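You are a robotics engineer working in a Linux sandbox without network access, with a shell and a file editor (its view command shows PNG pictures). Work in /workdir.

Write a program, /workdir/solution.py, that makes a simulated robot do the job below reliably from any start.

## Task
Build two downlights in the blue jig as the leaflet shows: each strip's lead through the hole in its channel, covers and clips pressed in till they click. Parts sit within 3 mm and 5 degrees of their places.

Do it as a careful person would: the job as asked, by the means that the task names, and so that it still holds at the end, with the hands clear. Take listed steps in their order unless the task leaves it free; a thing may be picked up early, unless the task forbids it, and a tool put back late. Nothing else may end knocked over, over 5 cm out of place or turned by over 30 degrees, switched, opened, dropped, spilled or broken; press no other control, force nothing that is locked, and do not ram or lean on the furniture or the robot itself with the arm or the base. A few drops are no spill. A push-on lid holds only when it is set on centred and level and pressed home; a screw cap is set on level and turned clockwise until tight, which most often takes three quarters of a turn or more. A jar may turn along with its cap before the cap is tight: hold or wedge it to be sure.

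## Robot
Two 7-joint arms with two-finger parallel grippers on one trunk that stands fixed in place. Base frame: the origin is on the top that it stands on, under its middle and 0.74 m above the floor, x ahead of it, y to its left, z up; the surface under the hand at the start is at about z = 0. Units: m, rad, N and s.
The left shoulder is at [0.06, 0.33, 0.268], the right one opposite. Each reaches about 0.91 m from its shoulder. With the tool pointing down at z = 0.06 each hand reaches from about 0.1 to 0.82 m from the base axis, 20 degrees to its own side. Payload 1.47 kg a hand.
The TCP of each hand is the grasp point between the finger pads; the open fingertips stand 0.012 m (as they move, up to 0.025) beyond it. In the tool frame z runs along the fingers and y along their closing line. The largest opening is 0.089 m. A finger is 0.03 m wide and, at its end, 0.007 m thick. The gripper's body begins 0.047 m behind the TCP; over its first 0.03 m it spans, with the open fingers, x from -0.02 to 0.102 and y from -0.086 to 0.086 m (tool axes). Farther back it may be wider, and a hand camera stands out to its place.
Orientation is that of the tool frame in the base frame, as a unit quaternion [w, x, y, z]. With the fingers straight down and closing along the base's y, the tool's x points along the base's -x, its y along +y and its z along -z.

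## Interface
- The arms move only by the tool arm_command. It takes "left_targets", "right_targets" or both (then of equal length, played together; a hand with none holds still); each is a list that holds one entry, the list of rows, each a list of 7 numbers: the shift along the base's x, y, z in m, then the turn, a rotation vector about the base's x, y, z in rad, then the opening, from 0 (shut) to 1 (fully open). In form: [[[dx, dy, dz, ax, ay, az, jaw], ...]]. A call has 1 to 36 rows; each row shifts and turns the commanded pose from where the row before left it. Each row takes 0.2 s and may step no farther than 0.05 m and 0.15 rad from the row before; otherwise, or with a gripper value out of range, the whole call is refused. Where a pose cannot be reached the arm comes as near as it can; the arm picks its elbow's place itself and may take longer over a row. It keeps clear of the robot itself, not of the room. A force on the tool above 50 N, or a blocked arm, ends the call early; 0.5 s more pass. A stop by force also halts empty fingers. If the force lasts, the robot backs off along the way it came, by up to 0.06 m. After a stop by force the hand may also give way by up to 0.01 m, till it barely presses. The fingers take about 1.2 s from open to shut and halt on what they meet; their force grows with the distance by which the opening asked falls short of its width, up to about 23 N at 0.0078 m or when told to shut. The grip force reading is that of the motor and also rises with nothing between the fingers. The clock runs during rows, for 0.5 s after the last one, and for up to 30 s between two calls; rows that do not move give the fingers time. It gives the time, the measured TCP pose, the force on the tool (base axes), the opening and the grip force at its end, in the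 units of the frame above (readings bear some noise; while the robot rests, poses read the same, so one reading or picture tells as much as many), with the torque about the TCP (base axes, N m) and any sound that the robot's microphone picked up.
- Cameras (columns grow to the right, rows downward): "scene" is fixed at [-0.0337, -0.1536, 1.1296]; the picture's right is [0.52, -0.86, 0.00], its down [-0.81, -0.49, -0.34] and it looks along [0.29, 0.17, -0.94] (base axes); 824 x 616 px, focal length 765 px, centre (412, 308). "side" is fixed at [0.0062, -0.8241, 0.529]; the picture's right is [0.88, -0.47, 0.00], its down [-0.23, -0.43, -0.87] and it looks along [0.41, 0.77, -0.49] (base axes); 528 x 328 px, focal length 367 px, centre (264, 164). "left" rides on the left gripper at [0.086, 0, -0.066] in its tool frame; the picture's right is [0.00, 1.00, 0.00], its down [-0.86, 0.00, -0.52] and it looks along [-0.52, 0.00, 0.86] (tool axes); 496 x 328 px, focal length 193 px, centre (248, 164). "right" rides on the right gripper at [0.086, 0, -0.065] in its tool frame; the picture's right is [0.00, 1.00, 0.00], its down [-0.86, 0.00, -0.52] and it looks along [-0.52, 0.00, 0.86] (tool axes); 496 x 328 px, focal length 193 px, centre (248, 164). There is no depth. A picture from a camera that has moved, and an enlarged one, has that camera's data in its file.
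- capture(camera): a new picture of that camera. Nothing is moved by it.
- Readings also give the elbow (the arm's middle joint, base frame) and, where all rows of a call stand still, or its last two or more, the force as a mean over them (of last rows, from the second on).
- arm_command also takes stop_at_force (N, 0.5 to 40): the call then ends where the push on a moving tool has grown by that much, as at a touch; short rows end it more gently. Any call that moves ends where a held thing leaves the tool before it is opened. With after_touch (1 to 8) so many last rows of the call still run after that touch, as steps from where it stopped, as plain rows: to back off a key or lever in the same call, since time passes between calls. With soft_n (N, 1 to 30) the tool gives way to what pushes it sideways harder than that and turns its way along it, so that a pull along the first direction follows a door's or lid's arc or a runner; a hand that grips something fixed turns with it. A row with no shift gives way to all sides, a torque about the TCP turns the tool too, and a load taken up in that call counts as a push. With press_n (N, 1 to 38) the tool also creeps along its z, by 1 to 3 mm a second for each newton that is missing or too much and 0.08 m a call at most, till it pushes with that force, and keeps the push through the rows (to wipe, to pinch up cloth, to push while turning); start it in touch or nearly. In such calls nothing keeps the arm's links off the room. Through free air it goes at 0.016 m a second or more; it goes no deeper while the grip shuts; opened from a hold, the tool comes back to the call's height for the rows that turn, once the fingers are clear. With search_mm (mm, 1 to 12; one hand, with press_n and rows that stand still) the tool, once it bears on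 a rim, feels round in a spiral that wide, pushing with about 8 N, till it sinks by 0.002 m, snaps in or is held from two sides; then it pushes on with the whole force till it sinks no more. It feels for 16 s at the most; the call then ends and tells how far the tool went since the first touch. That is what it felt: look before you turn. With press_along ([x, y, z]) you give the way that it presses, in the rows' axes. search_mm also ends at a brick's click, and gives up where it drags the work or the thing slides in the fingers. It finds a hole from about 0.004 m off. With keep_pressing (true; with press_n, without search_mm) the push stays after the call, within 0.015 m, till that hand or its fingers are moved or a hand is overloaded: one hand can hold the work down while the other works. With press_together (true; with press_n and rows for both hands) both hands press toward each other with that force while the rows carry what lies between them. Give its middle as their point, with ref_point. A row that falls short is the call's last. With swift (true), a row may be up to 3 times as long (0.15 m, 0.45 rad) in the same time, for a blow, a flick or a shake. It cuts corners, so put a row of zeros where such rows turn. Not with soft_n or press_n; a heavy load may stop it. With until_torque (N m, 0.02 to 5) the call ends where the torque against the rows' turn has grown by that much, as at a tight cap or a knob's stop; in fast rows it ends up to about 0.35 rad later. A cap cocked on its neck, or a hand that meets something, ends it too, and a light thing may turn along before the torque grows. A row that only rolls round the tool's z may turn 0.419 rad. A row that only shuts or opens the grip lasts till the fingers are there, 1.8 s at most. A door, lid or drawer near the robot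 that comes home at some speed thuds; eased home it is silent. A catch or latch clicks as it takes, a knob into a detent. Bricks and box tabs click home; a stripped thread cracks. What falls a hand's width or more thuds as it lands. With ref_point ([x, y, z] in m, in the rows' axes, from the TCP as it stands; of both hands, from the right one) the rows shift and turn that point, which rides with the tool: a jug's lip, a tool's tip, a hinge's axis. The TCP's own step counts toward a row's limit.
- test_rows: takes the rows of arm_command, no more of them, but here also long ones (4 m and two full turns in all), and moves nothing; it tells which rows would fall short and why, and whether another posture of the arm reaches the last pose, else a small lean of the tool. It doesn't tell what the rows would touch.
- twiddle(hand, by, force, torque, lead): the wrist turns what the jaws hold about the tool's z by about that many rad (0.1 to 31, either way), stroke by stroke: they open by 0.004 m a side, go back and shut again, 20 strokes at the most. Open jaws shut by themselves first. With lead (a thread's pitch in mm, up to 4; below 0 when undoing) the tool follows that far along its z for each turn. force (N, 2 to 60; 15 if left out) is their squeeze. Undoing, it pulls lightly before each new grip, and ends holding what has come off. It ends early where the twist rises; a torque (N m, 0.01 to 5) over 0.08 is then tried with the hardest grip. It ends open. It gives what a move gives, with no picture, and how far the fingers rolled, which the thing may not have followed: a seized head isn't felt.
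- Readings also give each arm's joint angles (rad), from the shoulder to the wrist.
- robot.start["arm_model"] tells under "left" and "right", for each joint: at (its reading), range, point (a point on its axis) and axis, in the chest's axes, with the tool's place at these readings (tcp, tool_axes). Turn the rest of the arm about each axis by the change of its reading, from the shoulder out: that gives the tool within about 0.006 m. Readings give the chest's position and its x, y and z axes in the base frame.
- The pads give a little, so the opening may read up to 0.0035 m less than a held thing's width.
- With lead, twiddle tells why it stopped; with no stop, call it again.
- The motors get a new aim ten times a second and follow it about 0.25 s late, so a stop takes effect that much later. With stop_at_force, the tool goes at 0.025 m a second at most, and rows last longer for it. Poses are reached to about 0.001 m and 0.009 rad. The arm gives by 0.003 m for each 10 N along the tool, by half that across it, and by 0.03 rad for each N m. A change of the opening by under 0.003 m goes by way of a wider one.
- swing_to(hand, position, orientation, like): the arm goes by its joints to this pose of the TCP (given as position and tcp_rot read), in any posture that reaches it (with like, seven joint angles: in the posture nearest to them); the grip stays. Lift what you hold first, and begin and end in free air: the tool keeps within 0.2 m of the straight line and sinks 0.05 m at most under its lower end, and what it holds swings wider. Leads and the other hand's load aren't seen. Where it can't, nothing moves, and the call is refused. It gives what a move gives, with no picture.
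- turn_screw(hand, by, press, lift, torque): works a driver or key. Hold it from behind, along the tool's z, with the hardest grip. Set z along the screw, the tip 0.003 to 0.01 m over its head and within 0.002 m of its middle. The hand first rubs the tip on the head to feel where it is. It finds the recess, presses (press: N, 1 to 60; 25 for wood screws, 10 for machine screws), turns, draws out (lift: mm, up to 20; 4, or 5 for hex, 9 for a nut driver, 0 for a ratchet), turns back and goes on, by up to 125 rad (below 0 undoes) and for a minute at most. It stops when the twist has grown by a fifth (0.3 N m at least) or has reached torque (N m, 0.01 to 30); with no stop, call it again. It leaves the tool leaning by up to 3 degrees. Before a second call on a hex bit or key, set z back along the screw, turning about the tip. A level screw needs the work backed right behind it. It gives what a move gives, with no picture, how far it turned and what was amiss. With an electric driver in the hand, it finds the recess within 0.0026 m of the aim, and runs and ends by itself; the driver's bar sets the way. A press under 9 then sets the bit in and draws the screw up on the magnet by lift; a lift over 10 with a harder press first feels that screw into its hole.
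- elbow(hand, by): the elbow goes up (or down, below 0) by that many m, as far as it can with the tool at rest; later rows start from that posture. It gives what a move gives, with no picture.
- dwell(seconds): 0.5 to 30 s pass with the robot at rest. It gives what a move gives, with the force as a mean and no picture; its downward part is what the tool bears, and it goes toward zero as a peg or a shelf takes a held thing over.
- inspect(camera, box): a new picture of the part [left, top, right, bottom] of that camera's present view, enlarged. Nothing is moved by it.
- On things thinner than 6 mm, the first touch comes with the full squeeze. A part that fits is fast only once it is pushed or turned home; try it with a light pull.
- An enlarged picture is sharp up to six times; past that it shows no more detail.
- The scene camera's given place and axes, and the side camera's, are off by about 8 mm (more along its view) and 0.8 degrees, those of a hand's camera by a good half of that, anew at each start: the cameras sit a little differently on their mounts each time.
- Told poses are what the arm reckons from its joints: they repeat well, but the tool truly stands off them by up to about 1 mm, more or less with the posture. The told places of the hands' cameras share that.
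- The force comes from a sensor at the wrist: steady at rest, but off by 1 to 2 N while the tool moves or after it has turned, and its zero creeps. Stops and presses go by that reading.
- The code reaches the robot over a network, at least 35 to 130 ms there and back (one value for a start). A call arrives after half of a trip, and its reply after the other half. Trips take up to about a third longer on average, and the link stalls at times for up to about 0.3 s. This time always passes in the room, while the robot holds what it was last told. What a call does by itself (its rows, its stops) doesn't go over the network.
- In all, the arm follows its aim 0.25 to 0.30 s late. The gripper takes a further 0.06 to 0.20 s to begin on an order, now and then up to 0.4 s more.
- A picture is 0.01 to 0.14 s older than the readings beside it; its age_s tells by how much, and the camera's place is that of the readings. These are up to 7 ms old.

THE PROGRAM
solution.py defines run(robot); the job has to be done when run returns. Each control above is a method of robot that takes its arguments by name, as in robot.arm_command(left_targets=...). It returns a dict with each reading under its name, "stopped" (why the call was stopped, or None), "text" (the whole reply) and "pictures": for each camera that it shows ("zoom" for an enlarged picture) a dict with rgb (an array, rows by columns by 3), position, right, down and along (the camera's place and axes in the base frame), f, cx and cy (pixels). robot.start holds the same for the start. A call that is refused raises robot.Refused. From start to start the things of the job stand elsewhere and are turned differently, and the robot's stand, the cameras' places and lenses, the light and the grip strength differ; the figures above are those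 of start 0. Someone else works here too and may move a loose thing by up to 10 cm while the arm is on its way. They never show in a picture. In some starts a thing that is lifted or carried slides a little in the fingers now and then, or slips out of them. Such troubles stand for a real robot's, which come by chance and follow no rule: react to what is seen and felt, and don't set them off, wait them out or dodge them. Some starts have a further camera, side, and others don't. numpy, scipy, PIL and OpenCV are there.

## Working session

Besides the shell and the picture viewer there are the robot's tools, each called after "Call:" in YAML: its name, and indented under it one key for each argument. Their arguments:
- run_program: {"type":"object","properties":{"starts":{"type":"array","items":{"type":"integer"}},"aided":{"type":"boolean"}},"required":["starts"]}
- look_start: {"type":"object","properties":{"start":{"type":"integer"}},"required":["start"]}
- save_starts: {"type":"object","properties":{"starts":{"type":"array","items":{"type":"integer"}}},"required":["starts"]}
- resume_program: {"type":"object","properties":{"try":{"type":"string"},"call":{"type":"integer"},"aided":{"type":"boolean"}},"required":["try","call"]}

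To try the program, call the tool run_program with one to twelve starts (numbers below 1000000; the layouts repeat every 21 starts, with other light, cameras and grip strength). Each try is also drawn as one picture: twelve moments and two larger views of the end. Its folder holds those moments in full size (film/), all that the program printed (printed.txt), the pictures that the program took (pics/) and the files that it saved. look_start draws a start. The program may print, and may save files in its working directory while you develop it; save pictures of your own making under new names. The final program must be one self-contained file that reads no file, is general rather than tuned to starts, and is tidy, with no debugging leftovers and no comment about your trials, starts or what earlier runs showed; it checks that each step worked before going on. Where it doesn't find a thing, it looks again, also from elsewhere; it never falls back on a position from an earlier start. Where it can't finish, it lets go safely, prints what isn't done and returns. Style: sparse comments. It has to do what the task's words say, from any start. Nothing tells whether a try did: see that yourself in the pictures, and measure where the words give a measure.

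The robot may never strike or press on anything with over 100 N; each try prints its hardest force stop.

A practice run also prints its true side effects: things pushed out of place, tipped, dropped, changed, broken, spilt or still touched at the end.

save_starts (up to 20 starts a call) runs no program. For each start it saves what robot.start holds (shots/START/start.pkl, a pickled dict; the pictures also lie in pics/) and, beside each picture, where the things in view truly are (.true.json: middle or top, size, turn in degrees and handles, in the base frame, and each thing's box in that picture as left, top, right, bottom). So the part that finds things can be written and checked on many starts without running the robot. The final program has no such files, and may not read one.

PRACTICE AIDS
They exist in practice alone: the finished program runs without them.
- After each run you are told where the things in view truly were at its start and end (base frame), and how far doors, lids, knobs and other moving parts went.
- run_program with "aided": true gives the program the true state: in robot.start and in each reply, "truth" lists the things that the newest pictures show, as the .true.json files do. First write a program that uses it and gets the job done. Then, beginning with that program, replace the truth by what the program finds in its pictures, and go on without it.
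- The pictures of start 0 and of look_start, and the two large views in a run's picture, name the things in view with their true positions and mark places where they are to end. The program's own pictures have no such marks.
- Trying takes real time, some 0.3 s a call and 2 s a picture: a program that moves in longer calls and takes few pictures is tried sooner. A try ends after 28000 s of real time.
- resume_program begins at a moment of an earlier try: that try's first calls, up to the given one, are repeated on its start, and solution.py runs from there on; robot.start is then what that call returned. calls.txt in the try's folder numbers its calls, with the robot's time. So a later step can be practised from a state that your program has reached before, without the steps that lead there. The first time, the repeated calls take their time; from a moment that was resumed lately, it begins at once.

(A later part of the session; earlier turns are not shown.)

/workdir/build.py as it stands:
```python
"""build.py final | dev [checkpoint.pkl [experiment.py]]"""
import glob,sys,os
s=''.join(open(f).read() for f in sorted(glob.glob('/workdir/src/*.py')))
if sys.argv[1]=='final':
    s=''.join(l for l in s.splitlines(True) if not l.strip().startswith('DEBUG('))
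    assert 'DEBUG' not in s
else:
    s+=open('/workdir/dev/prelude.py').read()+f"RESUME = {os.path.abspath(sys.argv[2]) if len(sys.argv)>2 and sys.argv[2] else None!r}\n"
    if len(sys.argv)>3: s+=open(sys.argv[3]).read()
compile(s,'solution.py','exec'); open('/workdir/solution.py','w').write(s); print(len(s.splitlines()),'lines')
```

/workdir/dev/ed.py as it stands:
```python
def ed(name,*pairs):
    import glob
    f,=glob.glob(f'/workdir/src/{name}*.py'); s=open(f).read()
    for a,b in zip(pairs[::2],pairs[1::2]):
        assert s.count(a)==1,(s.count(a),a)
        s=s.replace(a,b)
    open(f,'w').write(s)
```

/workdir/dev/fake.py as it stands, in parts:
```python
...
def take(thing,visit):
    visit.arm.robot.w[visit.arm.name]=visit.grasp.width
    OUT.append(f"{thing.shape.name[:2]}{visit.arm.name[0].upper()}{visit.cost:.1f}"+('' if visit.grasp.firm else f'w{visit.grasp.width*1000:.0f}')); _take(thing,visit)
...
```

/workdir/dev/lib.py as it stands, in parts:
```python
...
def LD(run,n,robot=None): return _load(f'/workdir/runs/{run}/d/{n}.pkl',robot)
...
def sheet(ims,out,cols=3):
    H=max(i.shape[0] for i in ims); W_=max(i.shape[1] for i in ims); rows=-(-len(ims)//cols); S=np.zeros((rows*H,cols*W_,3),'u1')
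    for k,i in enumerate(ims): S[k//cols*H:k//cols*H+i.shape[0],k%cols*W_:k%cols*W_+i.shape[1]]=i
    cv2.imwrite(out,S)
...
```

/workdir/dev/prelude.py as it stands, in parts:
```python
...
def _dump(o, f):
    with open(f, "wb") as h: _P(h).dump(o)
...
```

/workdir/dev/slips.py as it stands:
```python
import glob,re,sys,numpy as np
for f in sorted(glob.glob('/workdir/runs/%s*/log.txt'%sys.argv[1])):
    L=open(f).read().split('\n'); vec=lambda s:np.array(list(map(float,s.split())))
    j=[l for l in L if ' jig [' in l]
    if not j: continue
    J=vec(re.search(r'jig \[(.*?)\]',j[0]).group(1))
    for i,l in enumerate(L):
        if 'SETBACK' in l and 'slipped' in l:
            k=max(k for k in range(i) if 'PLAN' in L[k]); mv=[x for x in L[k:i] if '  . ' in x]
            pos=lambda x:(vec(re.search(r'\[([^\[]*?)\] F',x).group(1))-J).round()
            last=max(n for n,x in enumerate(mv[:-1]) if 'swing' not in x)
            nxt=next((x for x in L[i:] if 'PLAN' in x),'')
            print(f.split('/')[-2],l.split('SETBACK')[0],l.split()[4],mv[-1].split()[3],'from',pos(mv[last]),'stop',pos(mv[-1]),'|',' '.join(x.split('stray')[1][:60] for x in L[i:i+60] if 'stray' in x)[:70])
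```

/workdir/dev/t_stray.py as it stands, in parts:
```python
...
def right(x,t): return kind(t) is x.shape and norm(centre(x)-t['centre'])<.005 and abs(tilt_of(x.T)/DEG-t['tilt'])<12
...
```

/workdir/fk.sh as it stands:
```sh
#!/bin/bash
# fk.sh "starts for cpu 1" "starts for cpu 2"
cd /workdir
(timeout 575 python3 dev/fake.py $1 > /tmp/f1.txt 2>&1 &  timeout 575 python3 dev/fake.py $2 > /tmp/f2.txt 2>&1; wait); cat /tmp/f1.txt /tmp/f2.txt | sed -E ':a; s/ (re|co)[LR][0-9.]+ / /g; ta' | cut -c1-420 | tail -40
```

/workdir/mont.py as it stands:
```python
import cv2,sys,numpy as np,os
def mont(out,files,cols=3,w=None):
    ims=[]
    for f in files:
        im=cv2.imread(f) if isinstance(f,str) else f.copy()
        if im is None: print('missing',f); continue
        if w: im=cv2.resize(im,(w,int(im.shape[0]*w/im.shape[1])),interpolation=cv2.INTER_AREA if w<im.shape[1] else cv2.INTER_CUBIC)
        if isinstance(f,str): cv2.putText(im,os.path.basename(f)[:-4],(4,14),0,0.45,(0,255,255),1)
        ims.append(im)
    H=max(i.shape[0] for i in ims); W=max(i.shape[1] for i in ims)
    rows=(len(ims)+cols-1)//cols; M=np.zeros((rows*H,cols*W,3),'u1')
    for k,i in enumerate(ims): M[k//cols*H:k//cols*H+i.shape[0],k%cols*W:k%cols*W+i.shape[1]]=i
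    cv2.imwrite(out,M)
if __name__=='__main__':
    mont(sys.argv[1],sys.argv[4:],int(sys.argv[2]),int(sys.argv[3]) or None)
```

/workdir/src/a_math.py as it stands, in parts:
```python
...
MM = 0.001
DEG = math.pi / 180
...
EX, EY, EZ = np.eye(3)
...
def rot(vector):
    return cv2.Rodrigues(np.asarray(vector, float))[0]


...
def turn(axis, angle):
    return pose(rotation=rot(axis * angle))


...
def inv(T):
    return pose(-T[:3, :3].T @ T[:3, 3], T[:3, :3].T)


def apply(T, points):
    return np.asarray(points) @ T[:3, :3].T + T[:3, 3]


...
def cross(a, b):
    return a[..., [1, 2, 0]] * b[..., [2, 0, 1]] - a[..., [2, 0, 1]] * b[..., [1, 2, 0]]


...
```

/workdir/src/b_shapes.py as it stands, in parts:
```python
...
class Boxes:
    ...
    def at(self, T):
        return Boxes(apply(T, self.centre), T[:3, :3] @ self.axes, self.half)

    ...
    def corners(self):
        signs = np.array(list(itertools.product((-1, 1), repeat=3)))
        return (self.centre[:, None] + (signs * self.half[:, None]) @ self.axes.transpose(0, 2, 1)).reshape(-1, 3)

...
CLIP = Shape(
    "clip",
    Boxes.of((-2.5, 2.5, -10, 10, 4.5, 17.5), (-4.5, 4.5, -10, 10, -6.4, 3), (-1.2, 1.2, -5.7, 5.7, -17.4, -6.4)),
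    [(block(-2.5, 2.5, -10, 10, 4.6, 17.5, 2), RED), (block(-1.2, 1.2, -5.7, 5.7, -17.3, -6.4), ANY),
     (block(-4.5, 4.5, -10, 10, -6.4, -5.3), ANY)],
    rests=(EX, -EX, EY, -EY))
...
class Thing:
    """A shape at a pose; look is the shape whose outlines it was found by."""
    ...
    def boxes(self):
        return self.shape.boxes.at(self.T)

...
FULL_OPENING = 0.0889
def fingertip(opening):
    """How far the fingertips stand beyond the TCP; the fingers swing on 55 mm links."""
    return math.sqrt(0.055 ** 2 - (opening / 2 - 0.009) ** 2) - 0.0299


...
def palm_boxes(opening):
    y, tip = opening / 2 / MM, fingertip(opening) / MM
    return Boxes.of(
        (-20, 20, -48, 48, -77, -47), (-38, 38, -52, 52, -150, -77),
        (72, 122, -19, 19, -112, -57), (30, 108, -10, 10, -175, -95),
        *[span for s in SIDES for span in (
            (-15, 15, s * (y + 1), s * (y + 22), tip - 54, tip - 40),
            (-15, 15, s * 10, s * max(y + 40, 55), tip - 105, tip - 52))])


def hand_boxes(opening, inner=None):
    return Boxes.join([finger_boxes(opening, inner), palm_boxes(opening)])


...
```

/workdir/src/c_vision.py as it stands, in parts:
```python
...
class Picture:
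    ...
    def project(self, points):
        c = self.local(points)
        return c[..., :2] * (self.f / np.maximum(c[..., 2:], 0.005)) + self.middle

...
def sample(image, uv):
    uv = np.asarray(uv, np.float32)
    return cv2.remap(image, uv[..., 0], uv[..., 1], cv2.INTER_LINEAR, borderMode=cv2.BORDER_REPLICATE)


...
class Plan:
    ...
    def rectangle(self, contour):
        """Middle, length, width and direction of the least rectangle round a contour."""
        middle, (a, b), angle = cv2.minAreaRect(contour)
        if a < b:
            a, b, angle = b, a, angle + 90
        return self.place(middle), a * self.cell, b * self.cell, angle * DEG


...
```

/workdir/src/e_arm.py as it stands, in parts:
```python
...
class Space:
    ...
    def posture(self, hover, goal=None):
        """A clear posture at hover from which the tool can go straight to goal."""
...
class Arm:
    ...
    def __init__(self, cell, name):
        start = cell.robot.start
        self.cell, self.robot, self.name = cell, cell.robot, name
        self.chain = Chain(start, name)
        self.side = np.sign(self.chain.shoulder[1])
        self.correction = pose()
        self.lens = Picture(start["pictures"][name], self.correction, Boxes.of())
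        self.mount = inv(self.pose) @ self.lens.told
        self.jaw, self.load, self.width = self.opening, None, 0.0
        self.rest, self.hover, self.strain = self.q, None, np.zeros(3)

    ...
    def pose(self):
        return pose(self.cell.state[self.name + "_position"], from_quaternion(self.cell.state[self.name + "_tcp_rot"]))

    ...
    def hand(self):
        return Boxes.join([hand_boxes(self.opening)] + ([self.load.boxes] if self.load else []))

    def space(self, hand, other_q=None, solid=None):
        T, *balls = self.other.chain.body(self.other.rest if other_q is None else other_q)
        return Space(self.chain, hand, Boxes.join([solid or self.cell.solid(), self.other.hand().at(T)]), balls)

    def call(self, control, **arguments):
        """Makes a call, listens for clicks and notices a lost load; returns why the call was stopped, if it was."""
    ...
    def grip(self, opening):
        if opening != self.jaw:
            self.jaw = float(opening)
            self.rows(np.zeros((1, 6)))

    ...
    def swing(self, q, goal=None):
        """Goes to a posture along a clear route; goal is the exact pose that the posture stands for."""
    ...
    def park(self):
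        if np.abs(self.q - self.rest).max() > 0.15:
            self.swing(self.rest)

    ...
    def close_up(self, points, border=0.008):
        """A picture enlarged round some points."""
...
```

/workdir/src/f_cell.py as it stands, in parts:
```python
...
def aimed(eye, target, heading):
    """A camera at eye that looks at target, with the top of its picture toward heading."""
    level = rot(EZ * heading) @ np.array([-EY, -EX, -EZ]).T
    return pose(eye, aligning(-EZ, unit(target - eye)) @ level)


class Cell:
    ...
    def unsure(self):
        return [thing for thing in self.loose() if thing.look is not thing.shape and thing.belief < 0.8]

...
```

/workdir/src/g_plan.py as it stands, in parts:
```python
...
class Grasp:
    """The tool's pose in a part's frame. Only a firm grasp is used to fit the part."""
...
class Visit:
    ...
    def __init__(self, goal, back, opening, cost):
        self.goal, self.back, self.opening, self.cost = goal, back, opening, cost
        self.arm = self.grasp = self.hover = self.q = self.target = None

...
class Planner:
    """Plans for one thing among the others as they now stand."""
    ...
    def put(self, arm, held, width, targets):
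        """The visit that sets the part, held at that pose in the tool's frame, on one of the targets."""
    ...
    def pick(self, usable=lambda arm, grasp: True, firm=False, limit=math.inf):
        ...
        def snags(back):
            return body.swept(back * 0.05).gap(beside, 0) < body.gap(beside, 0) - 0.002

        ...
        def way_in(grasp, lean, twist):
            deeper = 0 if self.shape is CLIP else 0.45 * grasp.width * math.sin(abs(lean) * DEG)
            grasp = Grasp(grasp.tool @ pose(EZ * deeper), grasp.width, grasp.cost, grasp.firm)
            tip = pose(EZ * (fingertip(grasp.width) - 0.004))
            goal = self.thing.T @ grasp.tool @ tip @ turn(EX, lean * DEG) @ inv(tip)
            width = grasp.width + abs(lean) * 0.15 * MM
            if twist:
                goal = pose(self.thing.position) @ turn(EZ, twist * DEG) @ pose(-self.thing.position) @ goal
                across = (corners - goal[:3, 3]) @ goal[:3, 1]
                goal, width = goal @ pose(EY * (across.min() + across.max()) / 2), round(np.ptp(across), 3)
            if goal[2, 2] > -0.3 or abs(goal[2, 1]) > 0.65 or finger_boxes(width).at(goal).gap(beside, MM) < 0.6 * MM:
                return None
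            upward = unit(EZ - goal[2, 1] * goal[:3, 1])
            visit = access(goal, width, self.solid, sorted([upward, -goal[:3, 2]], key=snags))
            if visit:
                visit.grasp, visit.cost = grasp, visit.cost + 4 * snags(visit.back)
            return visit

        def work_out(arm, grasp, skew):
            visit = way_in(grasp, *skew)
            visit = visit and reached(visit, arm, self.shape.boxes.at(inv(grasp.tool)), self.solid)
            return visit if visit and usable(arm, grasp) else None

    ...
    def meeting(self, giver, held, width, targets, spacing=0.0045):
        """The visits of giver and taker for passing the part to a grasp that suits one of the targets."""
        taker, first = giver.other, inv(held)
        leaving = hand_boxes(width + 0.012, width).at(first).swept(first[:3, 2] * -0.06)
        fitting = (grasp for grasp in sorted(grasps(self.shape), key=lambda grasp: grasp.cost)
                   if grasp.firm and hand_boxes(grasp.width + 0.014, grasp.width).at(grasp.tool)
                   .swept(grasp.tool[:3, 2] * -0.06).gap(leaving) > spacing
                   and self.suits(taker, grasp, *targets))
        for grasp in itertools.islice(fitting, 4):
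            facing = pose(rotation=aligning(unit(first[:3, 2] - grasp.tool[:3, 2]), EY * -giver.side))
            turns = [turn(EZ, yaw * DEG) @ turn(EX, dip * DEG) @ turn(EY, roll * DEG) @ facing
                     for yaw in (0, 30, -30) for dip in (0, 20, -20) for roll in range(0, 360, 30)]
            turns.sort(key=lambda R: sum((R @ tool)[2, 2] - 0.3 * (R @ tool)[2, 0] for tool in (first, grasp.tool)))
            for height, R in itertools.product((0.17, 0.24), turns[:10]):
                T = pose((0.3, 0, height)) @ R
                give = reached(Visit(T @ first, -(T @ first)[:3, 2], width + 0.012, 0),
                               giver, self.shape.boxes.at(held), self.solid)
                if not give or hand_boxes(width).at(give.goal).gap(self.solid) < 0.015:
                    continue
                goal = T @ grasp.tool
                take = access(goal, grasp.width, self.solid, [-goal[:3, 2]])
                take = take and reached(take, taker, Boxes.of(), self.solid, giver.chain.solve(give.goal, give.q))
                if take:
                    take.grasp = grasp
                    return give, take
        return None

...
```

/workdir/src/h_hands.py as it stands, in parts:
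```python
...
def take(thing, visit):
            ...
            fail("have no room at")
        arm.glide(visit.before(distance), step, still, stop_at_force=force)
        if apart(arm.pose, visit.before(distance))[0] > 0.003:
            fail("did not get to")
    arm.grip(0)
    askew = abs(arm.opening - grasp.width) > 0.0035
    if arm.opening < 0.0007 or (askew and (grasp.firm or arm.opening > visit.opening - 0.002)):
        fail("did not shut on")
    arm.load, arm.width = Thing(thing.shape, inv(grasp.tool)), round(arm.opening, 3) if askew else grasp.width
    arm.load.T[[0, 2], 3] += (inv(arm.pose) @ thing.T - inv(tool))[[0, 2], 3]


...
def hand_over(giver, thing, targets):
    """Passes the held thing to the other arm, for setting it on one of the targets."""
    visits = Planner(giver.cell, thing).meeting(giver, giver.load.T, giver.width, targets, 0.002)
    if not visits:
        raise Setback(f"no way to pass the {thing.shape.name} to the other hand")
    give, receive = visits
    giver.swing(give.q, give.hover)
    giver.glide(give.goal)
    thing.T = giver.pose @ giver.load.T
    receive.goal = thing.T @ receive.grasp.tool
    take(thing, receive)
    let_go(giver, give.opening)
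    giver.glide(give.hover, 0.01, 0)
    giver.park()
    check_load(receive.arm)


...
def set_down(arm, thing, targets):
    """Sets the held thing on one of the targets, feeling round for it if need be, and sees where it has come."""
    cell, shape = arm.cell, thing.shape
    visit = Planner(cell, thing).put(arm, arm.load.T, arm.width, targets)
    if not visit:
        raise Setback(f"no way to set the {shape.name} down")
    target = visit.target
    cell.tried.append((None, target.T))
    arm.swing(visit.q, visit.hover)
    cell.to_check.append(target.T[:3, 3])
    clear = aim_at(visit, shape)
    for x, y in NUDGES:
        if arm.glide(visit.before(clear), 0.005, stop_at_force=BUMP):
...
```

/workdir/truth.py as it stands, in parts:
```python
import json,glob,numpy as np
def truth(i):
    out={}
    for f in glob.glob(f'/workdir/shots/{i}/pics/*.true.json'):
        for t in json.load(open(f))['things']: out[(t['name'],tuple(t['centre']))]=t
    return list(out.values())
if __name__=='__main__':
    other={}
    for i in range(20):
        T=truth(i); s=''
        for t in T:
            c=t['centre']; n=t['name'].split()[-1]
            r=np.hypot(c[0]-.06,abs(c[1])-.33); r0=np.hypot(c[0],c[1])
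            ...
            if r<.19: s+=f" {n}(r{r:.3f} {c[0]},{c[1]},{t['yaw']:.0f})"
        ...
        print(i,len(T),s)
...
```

```bash
cd /workdir && ls runs/013_start31/d | grep ck | sort -V | head -2; cat > dev/x_hand.py <<'EOF'
def EXPERIMENT(fitter):
    cell = fitter.cell; left, right = sorted(cell.arms, key=lambda a: a.name)
    out = []
    for roll, openings in ((0, (0, 0.02, 0.034, 0.051, 0.0889)), (90, (0.034,))):
        left.park()
        for sgn in (1, -1):
            x = rot(EY * sgn * roll * DEG) @ EZ
            T = pose((0.33, 0.05, 0.17), np.column_stack([x, cross(EY, x), EY]))
            if roll == 0: T = T @ turn(EZ, math.pi); T[2, 3] = 0.24
            q = right.space(right.hand()).posture(T)
            if q is not None: break
        right.swing(q, T)
        target = apply(T, (0.03 * (roll > 0), 0, -0.06))
        for h in (0, -1, 1, -1.6):
            C = aimed(target + EZ * 0.26, target, h) @ inv(left.mount)
            q = left.space(left.hand(), right.q).posture(C)
            if q is not None: break
        left.swing(q, C); left.grip(FULL_OPENING)
        for o in openings:
            right.grip(o); right.call(cell.robot.dwell, seconds=0.5)
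            out.append((right.pose, right.opening, left.close_up(hand_boxes(0.0889).at(right.pose).corners())))
    _dump(out, "d/hand.pkl")
EOF
python3 build.py dev runs/013_start31/d/$(ls runs/013_start31/d | grep ck | sort -V | head -1) dev/x_hand.py
```

```text
ck126.pkl
ck153.pkl
2378 lines
```

Call:
resume_program:
  try: "013_start31"
  call: 126

```text
start 31: the program ran to its end; ended at 142 s after 30 calls; force stops 0; side effects: none; picture: runs/016_start31/film.png
truly, at the start (base frame, m): downlight housing middle [0.232, 0.247, 0.024], turned -3.0 degrees; wired led strip middle [0.437, 0.47, 0.02], turned -91.0 degrees; channel reflector middle [0.185, -0.478, 0.011], turned -8.0 degrees; wired led strip middle [0.25, 0.11, 0.03], turned 88.0 degrees; channel reflector middle [0.209, -0.246, 0.011], turned 2.0 degrees; downlight housing middle [0.174, 0.483, 0.024], turned -27.0 degrees; wired led strip middle [0.457, 0.275, 0.034], turned 4.0 degrees; channel reflector middle [0.217, -0.311, 0.011], turned -3.0 degrees; wired led strip middle [0.246, 0.015, 0.03], turned -163.0 degrees; channel reflector middle [0.21, -0.393, 0.011], turned -7.0 degrees; channel cover middle [0.399, -0.188, 0.007], turned -3.0 degrees; spring clip middle [0.367, 0.134, 0.015], turned 155.0 degrees; channel cover middle [0.228, -0.154, 0.007], turned 152.0 degrees; spring clip middle [0.358, -0.122, 0.009], turned 116.0 degrees; channel cover middle [0.385, -0.316, 0.007], turned -149.0 degrees; spring clip middle [0.431, 0.15, 0.005], turned -58.0 degrees
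truly, at the end (base frame, m): downlight housing middle [0.232, 0.247, 0.024], turned -3.0 degrees; wired led strip middle [0.437, 0.47, 0.02], turned -91.0 degrees; channel reflector middle [0.185, -0.478, 0.011], turned -8.0 degrees; wired led strip middle [0.25, 0.11, 0.03], turned 88.0 degrees; channel reflector middle [0.209, -0.246, 0.011], turned 2.0 degrees; downlight housing middle [0.174, 0.483, 0.024], turned -27.0 degrees; wired led strip middle [0.457, 0.275, 0.034], turned 4.0 degrees; channel reflector middle [0.217, -0.311, 0.011], turned -3.0 degrees; wired led strip middle [0.246, 0.015, 0.03], turned -163.0 degrees; channel reflector middle [0.21, -0.393, 0.011], turned -7.0 degrees; channel cover middle [0.399, -0.188, 0.007], turned -3.0 degrees; spring clip middle [0.367, 0.134, 0.015], turned 155.0 degrees; channel cover middle [0.228, -0.154, 0.007], turned 152.0 degrees; spring clip middle [0.358, -0.122, 0.009], turned 116.0 degrees; channel cover middle [0.385, -0.316, 0.007], turned -149.0 degrees; spring clip middle [0.431, 0.15, 0.005], turned -58.0 degrees
```

```bash
cd /workdir && cat > /tmp/t.py <<'EOF'
exec(open('/workdir/dev/lib.py').read())
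D=LD('016_start31','hand'); ims=[]
for i,(T,o,p) in enumerate(D):
    k=2.6; v,u=np.indices((520,520)); a=(u-260)/k; z=35-v/k
    side=i==5
    e=apply(inv(T),p.eye); face=np.sign(e[1 if side else 0])*(15 if side else 12)
    P=np.stack([a+45,0*a+face,z] if side else [0*a+face,a,z],-1)*MM
    im=sample(p.rgb,p.project(apply(T,P.reshape(-1,3))).reshape(520,520,2))[...,::-1]
    im=(255*(im/255.)**.6).astype('u1').copy()
    B=hand_boxes(round(o,3)); j=0 if side else 1
    for c,h in zip(B.centre/MM,B.half/MM):
        f=lambda s:(int(260+k*(c[j]+s*h[j]-45*side)),int(k*(35-c[2]-s*h[2])))
        cv2.rectangle(im,f(1),f(-1),(0,255,255),1)
    ims.append(im); print(round(o*1000),(e*1000).round())
sheet(ims,'v/s.png',3)
EOF
python3 /tmp/t.py
```

```text
0 [-247.   -2.  -64.]
20 [-247.   -2.  -64.]
34 [-247.   -2.  -64.]
51 [-247.   -2.  -64.]
89 [-246.   -1.  -64.]
34 [  30. -246.  -65.]
```

View /workdir/v/s.png

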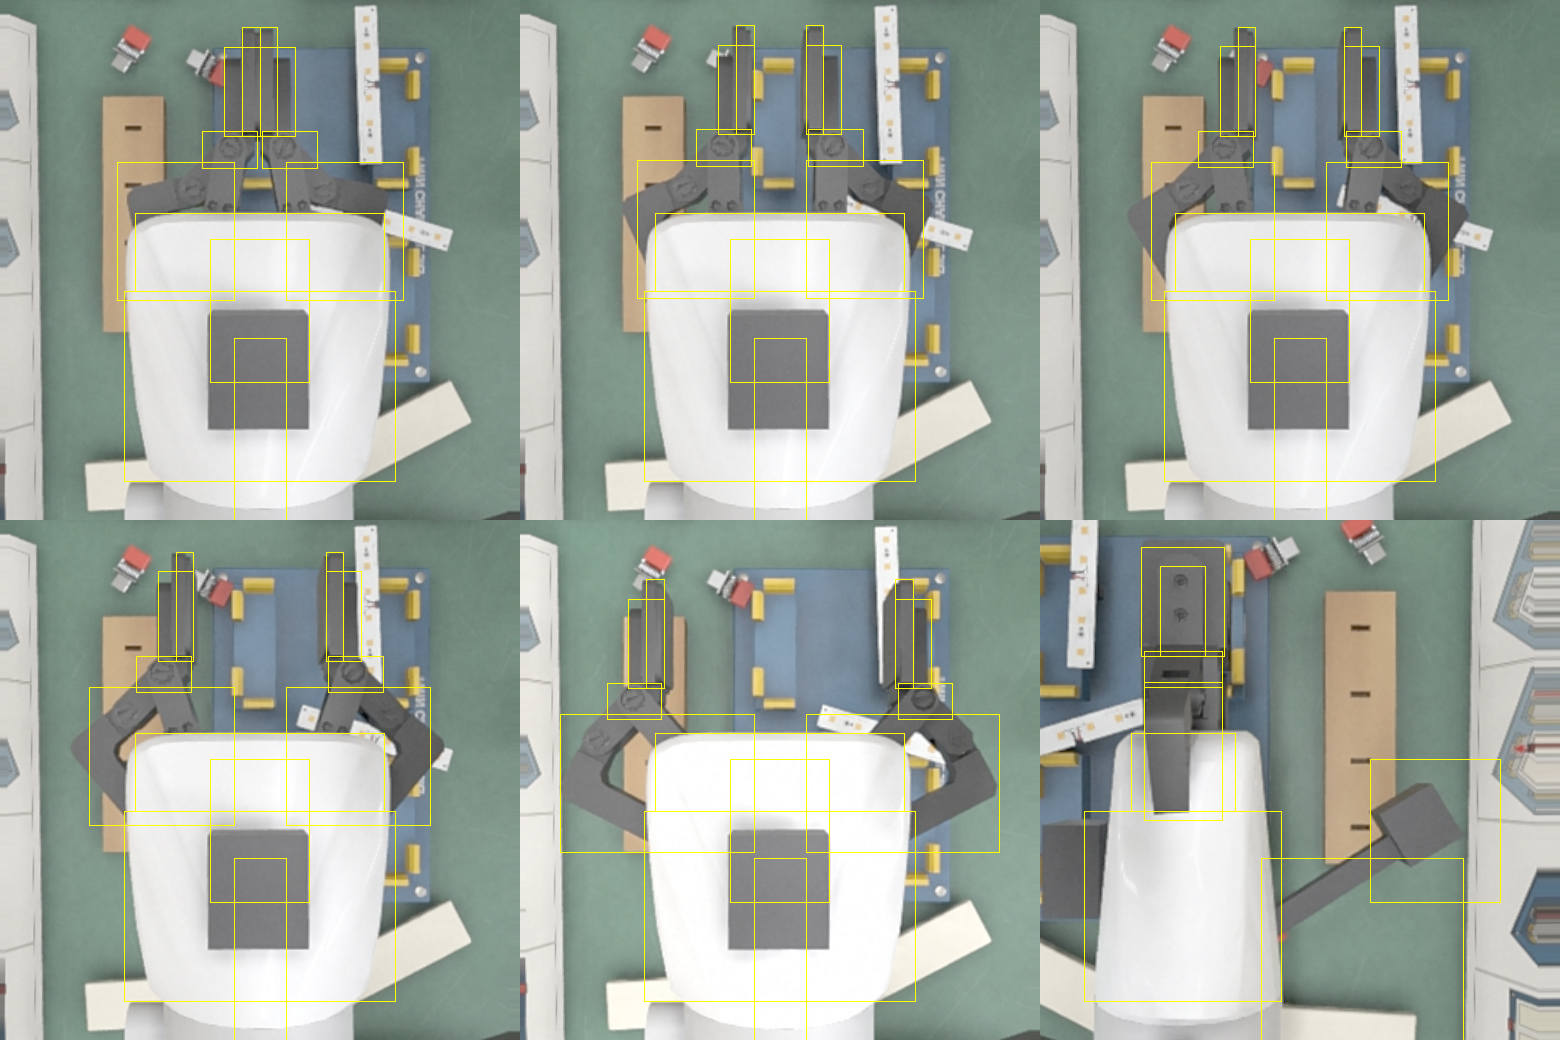

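```bash
cd /workdir && cat > /tmp/e1.py <<'EOF'
exec(open('/workdir/dev/ed.py').read())
ed('b_','''            (-15, 15, s * 10, s * max(y + 40, 55), tip - 105, tip - 52))])''','''            (-15, 15, s * 10, s * (y + 37), tip - 62, tip - 52),
            (-15, 15, s * 10, s * min(51 + 0.87 * y, 86), tip - 105, tip - 60))])''')
ed('g_','''            deeper = 0 if self.shape is CLIP else 0.45 * grasp.width * math.sin(abs(lean) * DEG)
            grasp = Grasp(grasp.tool @ pose(EZ * deeper), grasp.width, grasp.cost, grasp.firm)
            tip = pose(EZ * (fingertip(grasp.width) - 0.004))
            goal = self.thing.T @ grasp.tool @ tip @ turn(EX, lean * DEG) @ inv(tip)
''','''            deeper = 0 if self.shape is CLIP else 0.45 * grasp.width * math.sin(abs(lean) * DEG)
            tool, tip = grasp.tool @ pose(EZ * deeper), pose(EZ * (fingertip(grasp.width) - 0.004))
            goal = self.thing.T @ tool @ tip @ turn(EX, lean * DEG) @ inv(tip)
''','''                visit.grasp, visit.cost = grasp, visit.cost + 4 * snags(visit.back)
''','''                visit.grasp, visit.held, visit.cost = grasp, inv(tool), visit.cost + 4 * snags(visit.back)
''','''self.shape.boxes.at(inv(grasp.tool)), self.solid)''','''self.shape.boxes.at(visit.held), self.solid)''',
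'''self.arm = self.grasp = self.hover''','''self.arm = self.grasp = self.held = self.hover''',
'''take.grasp = grasp''','''take.grasp, take.held = grasp, inv(grasp.tool)''')
ed('h_','''    arm.load, arm.width = Thing(thing.shape, inv(grasp.tool)), round(arm.opening, 3) if askew else grasp.width
''','''    arm.load, arm.grasp = Thing(thing.shape, visit.held.copy()), grasp
    arm.width = round(arm.opening, 3) if askew else grasp.width
''','''    visits = Planner(giver.cell, thing).meeting(giver, giver.load.T, giver.width, targets, 0.002)
''','''    visits = Planner(giver.cell, thing).meeting(giver, giver.load.T, giver.width, targets, 0.002)
''','''    visit = Planner(cell, thing).put(arm, arm.load.T, arm.width, targets)
''','''    planner = Planner(cell, thing)
    visit = planner.put(arm, arm.load.T, arm.width, targets) or planner.suits(arm, arm.grasp, *targets)
''')
ed('e_','''self.jaw, self.load, self.width = self.opening, None, 0.0''','''self.jaw, self.load, self.grasp, self.width = self.opening, None, None, 0.0''')
EOF
python3 /tmp/e1.py; sed -i 's/^Cell.look_round=Cell.look_everywhere=lambda \*a:OUT.append(.LOOK.)/Cell.look_round=Cell.look_everywhere=lambda *a:OUT.append("LOOK")/' dev/fake.py; ./fk.sh "21 23 25 26 27 28" "30 32 33 36 37 38"
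```

```text
0 99 s 92 stR0.0>aside stL5.1>aside clR1.6>aside clL2.0w20>aside hoL0.1 hoL0.5 stL0.0 stR0.0 stL0.2 stL3.1w15>aside stL0.0 coR3.8w37>aside clR0.4 clL1.1w20>aside clR0.5 clR1.8w20 clL1.4 clL6.9w35>aside clR1.8w20 clL0.4
2 39 s 71 stL0.0>aside clR7.2w35>aside clR1.7w20>aside clL1.7w20>aside hoL0.0 hoR0.1 stL0.0 stL0.0 stL0.1 stL0.1 clR0.3 clR0.5 clL1.1w20>aside clR0.4 clR1.8w20 clL0.7
4 63 s 67 stR0.0>aside clL1.8w20>aside clR2.1w20>aside hoL0.0 hoL0.1 stL0.0 stL0.0 stL0.1 stL0.8 clL0.3 clL1.9 clL1.2w20>aside clL0.4 clR5.2w35>aside clL1.8w20 clR0.3
5 45 s 76 stL0.1>aside clL10.0w35>aside hoL0.1 hoL0.6 stL0.0 stL0.0 stL0.0 stL4.0w7 stR2.0 clL0.4 clR1.1w20>aside clR0.3 clL1.3w20>aside clL0.4 clR2.1w20 clL0.7
6 64 s 74 stR0.0>aside clL2.5w20>aside hoL0.1 hoL0.8 stL0.0 stR0.0 stL0.0 stL2.6 clR0.4 clR1.2w20>aside clL0.5 clL2.7w20>aside clR0.4 clR3.2w9>aside clL1.7w20 clR0.9
7 53 s 66 coR0.1>aside clL2.3>aside stL4.1w7 LAYDOWN hoL0.1 hoL0.1 stL0.0 stL0.0 stL0.1 stL2.2w2 stR0.9 clR0.4 clL1.1w20>aside clR0.4 clR1.2w20>aside clR0.4 clL2.2w20 clR0.7
9 113 s 83 stL0.0>aside clL1.8w20>aside hoL0.1 hoL0.5 stL0.0 stL0.1 stL0.9 stL3.7w2 stR0.9 clR0.4 clL1.1w20>aside clL0.4 clL1.6>aside clR1.8w20 clL1.4 clL2.0w20>aside clR1.8w20 clL0.2
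11 83 s 77 stL0.2>aside stL3.5w2 stR1.0>aside hoL0.2 hoL0.9 stL0.0 stL0.0 stL0.1 stL0.3 clL1.2w20>aside clL0.4 clL1.3>aside clL0.4 clL1.6w20>aside clL0.5 clR2.1w20>aside clR1.8w20 clL1.0
12 65 s 71 stR0.1>aside stR0.1>aside clR3.2w35>aside hoL0.5 hoL0.6 stL0.0 stR0.0 stR0.1 stL0.1 reR3.1w31>aside clR0.4 clR1.0w20>aside clR0.6 clL1.2w20>aside clR0.3 clL7.5w35>aside clL1.9w20 clR1.0
15 83 s 74 stR0.1>aside stL5.8w2 stR0.9>aside clR5.1>aside hoL0.0 hoL0.3 stR0.0 stR0.0 stL0.1 stL0.1 clR0.7>aside clL0.3 clR1.1w20>aside clL0.3 clL1.4 clL2.8w20 clR0.3
16 49 s 78 stL2.3w2 stR2.1>aside clR5.8w35>aside clR1.0w20>aside hoL0.0 hoL0.6 stR0.0 stL0.1 stL1.1 stL1.2 clL0.3 clL0.4 clR1.1w20>aside clL0.5 clR1.9w20 clL1.5
17 76 s 67 clR4.9w20>aside clR1.5w20>aside hoR0.1 hoL1.3 stL0.0 stL0.0 stL0.1 stR2.6w2 stL0.6 clR0.5 clR1.2w20>aside clR0.4 clR1.9w20>aside clR0.5 clR6.3>aside clL1.7w20 clR0.9
```

```bash
cd /workdir
python3 build.py dev ""
```

```text
2358 lines
```

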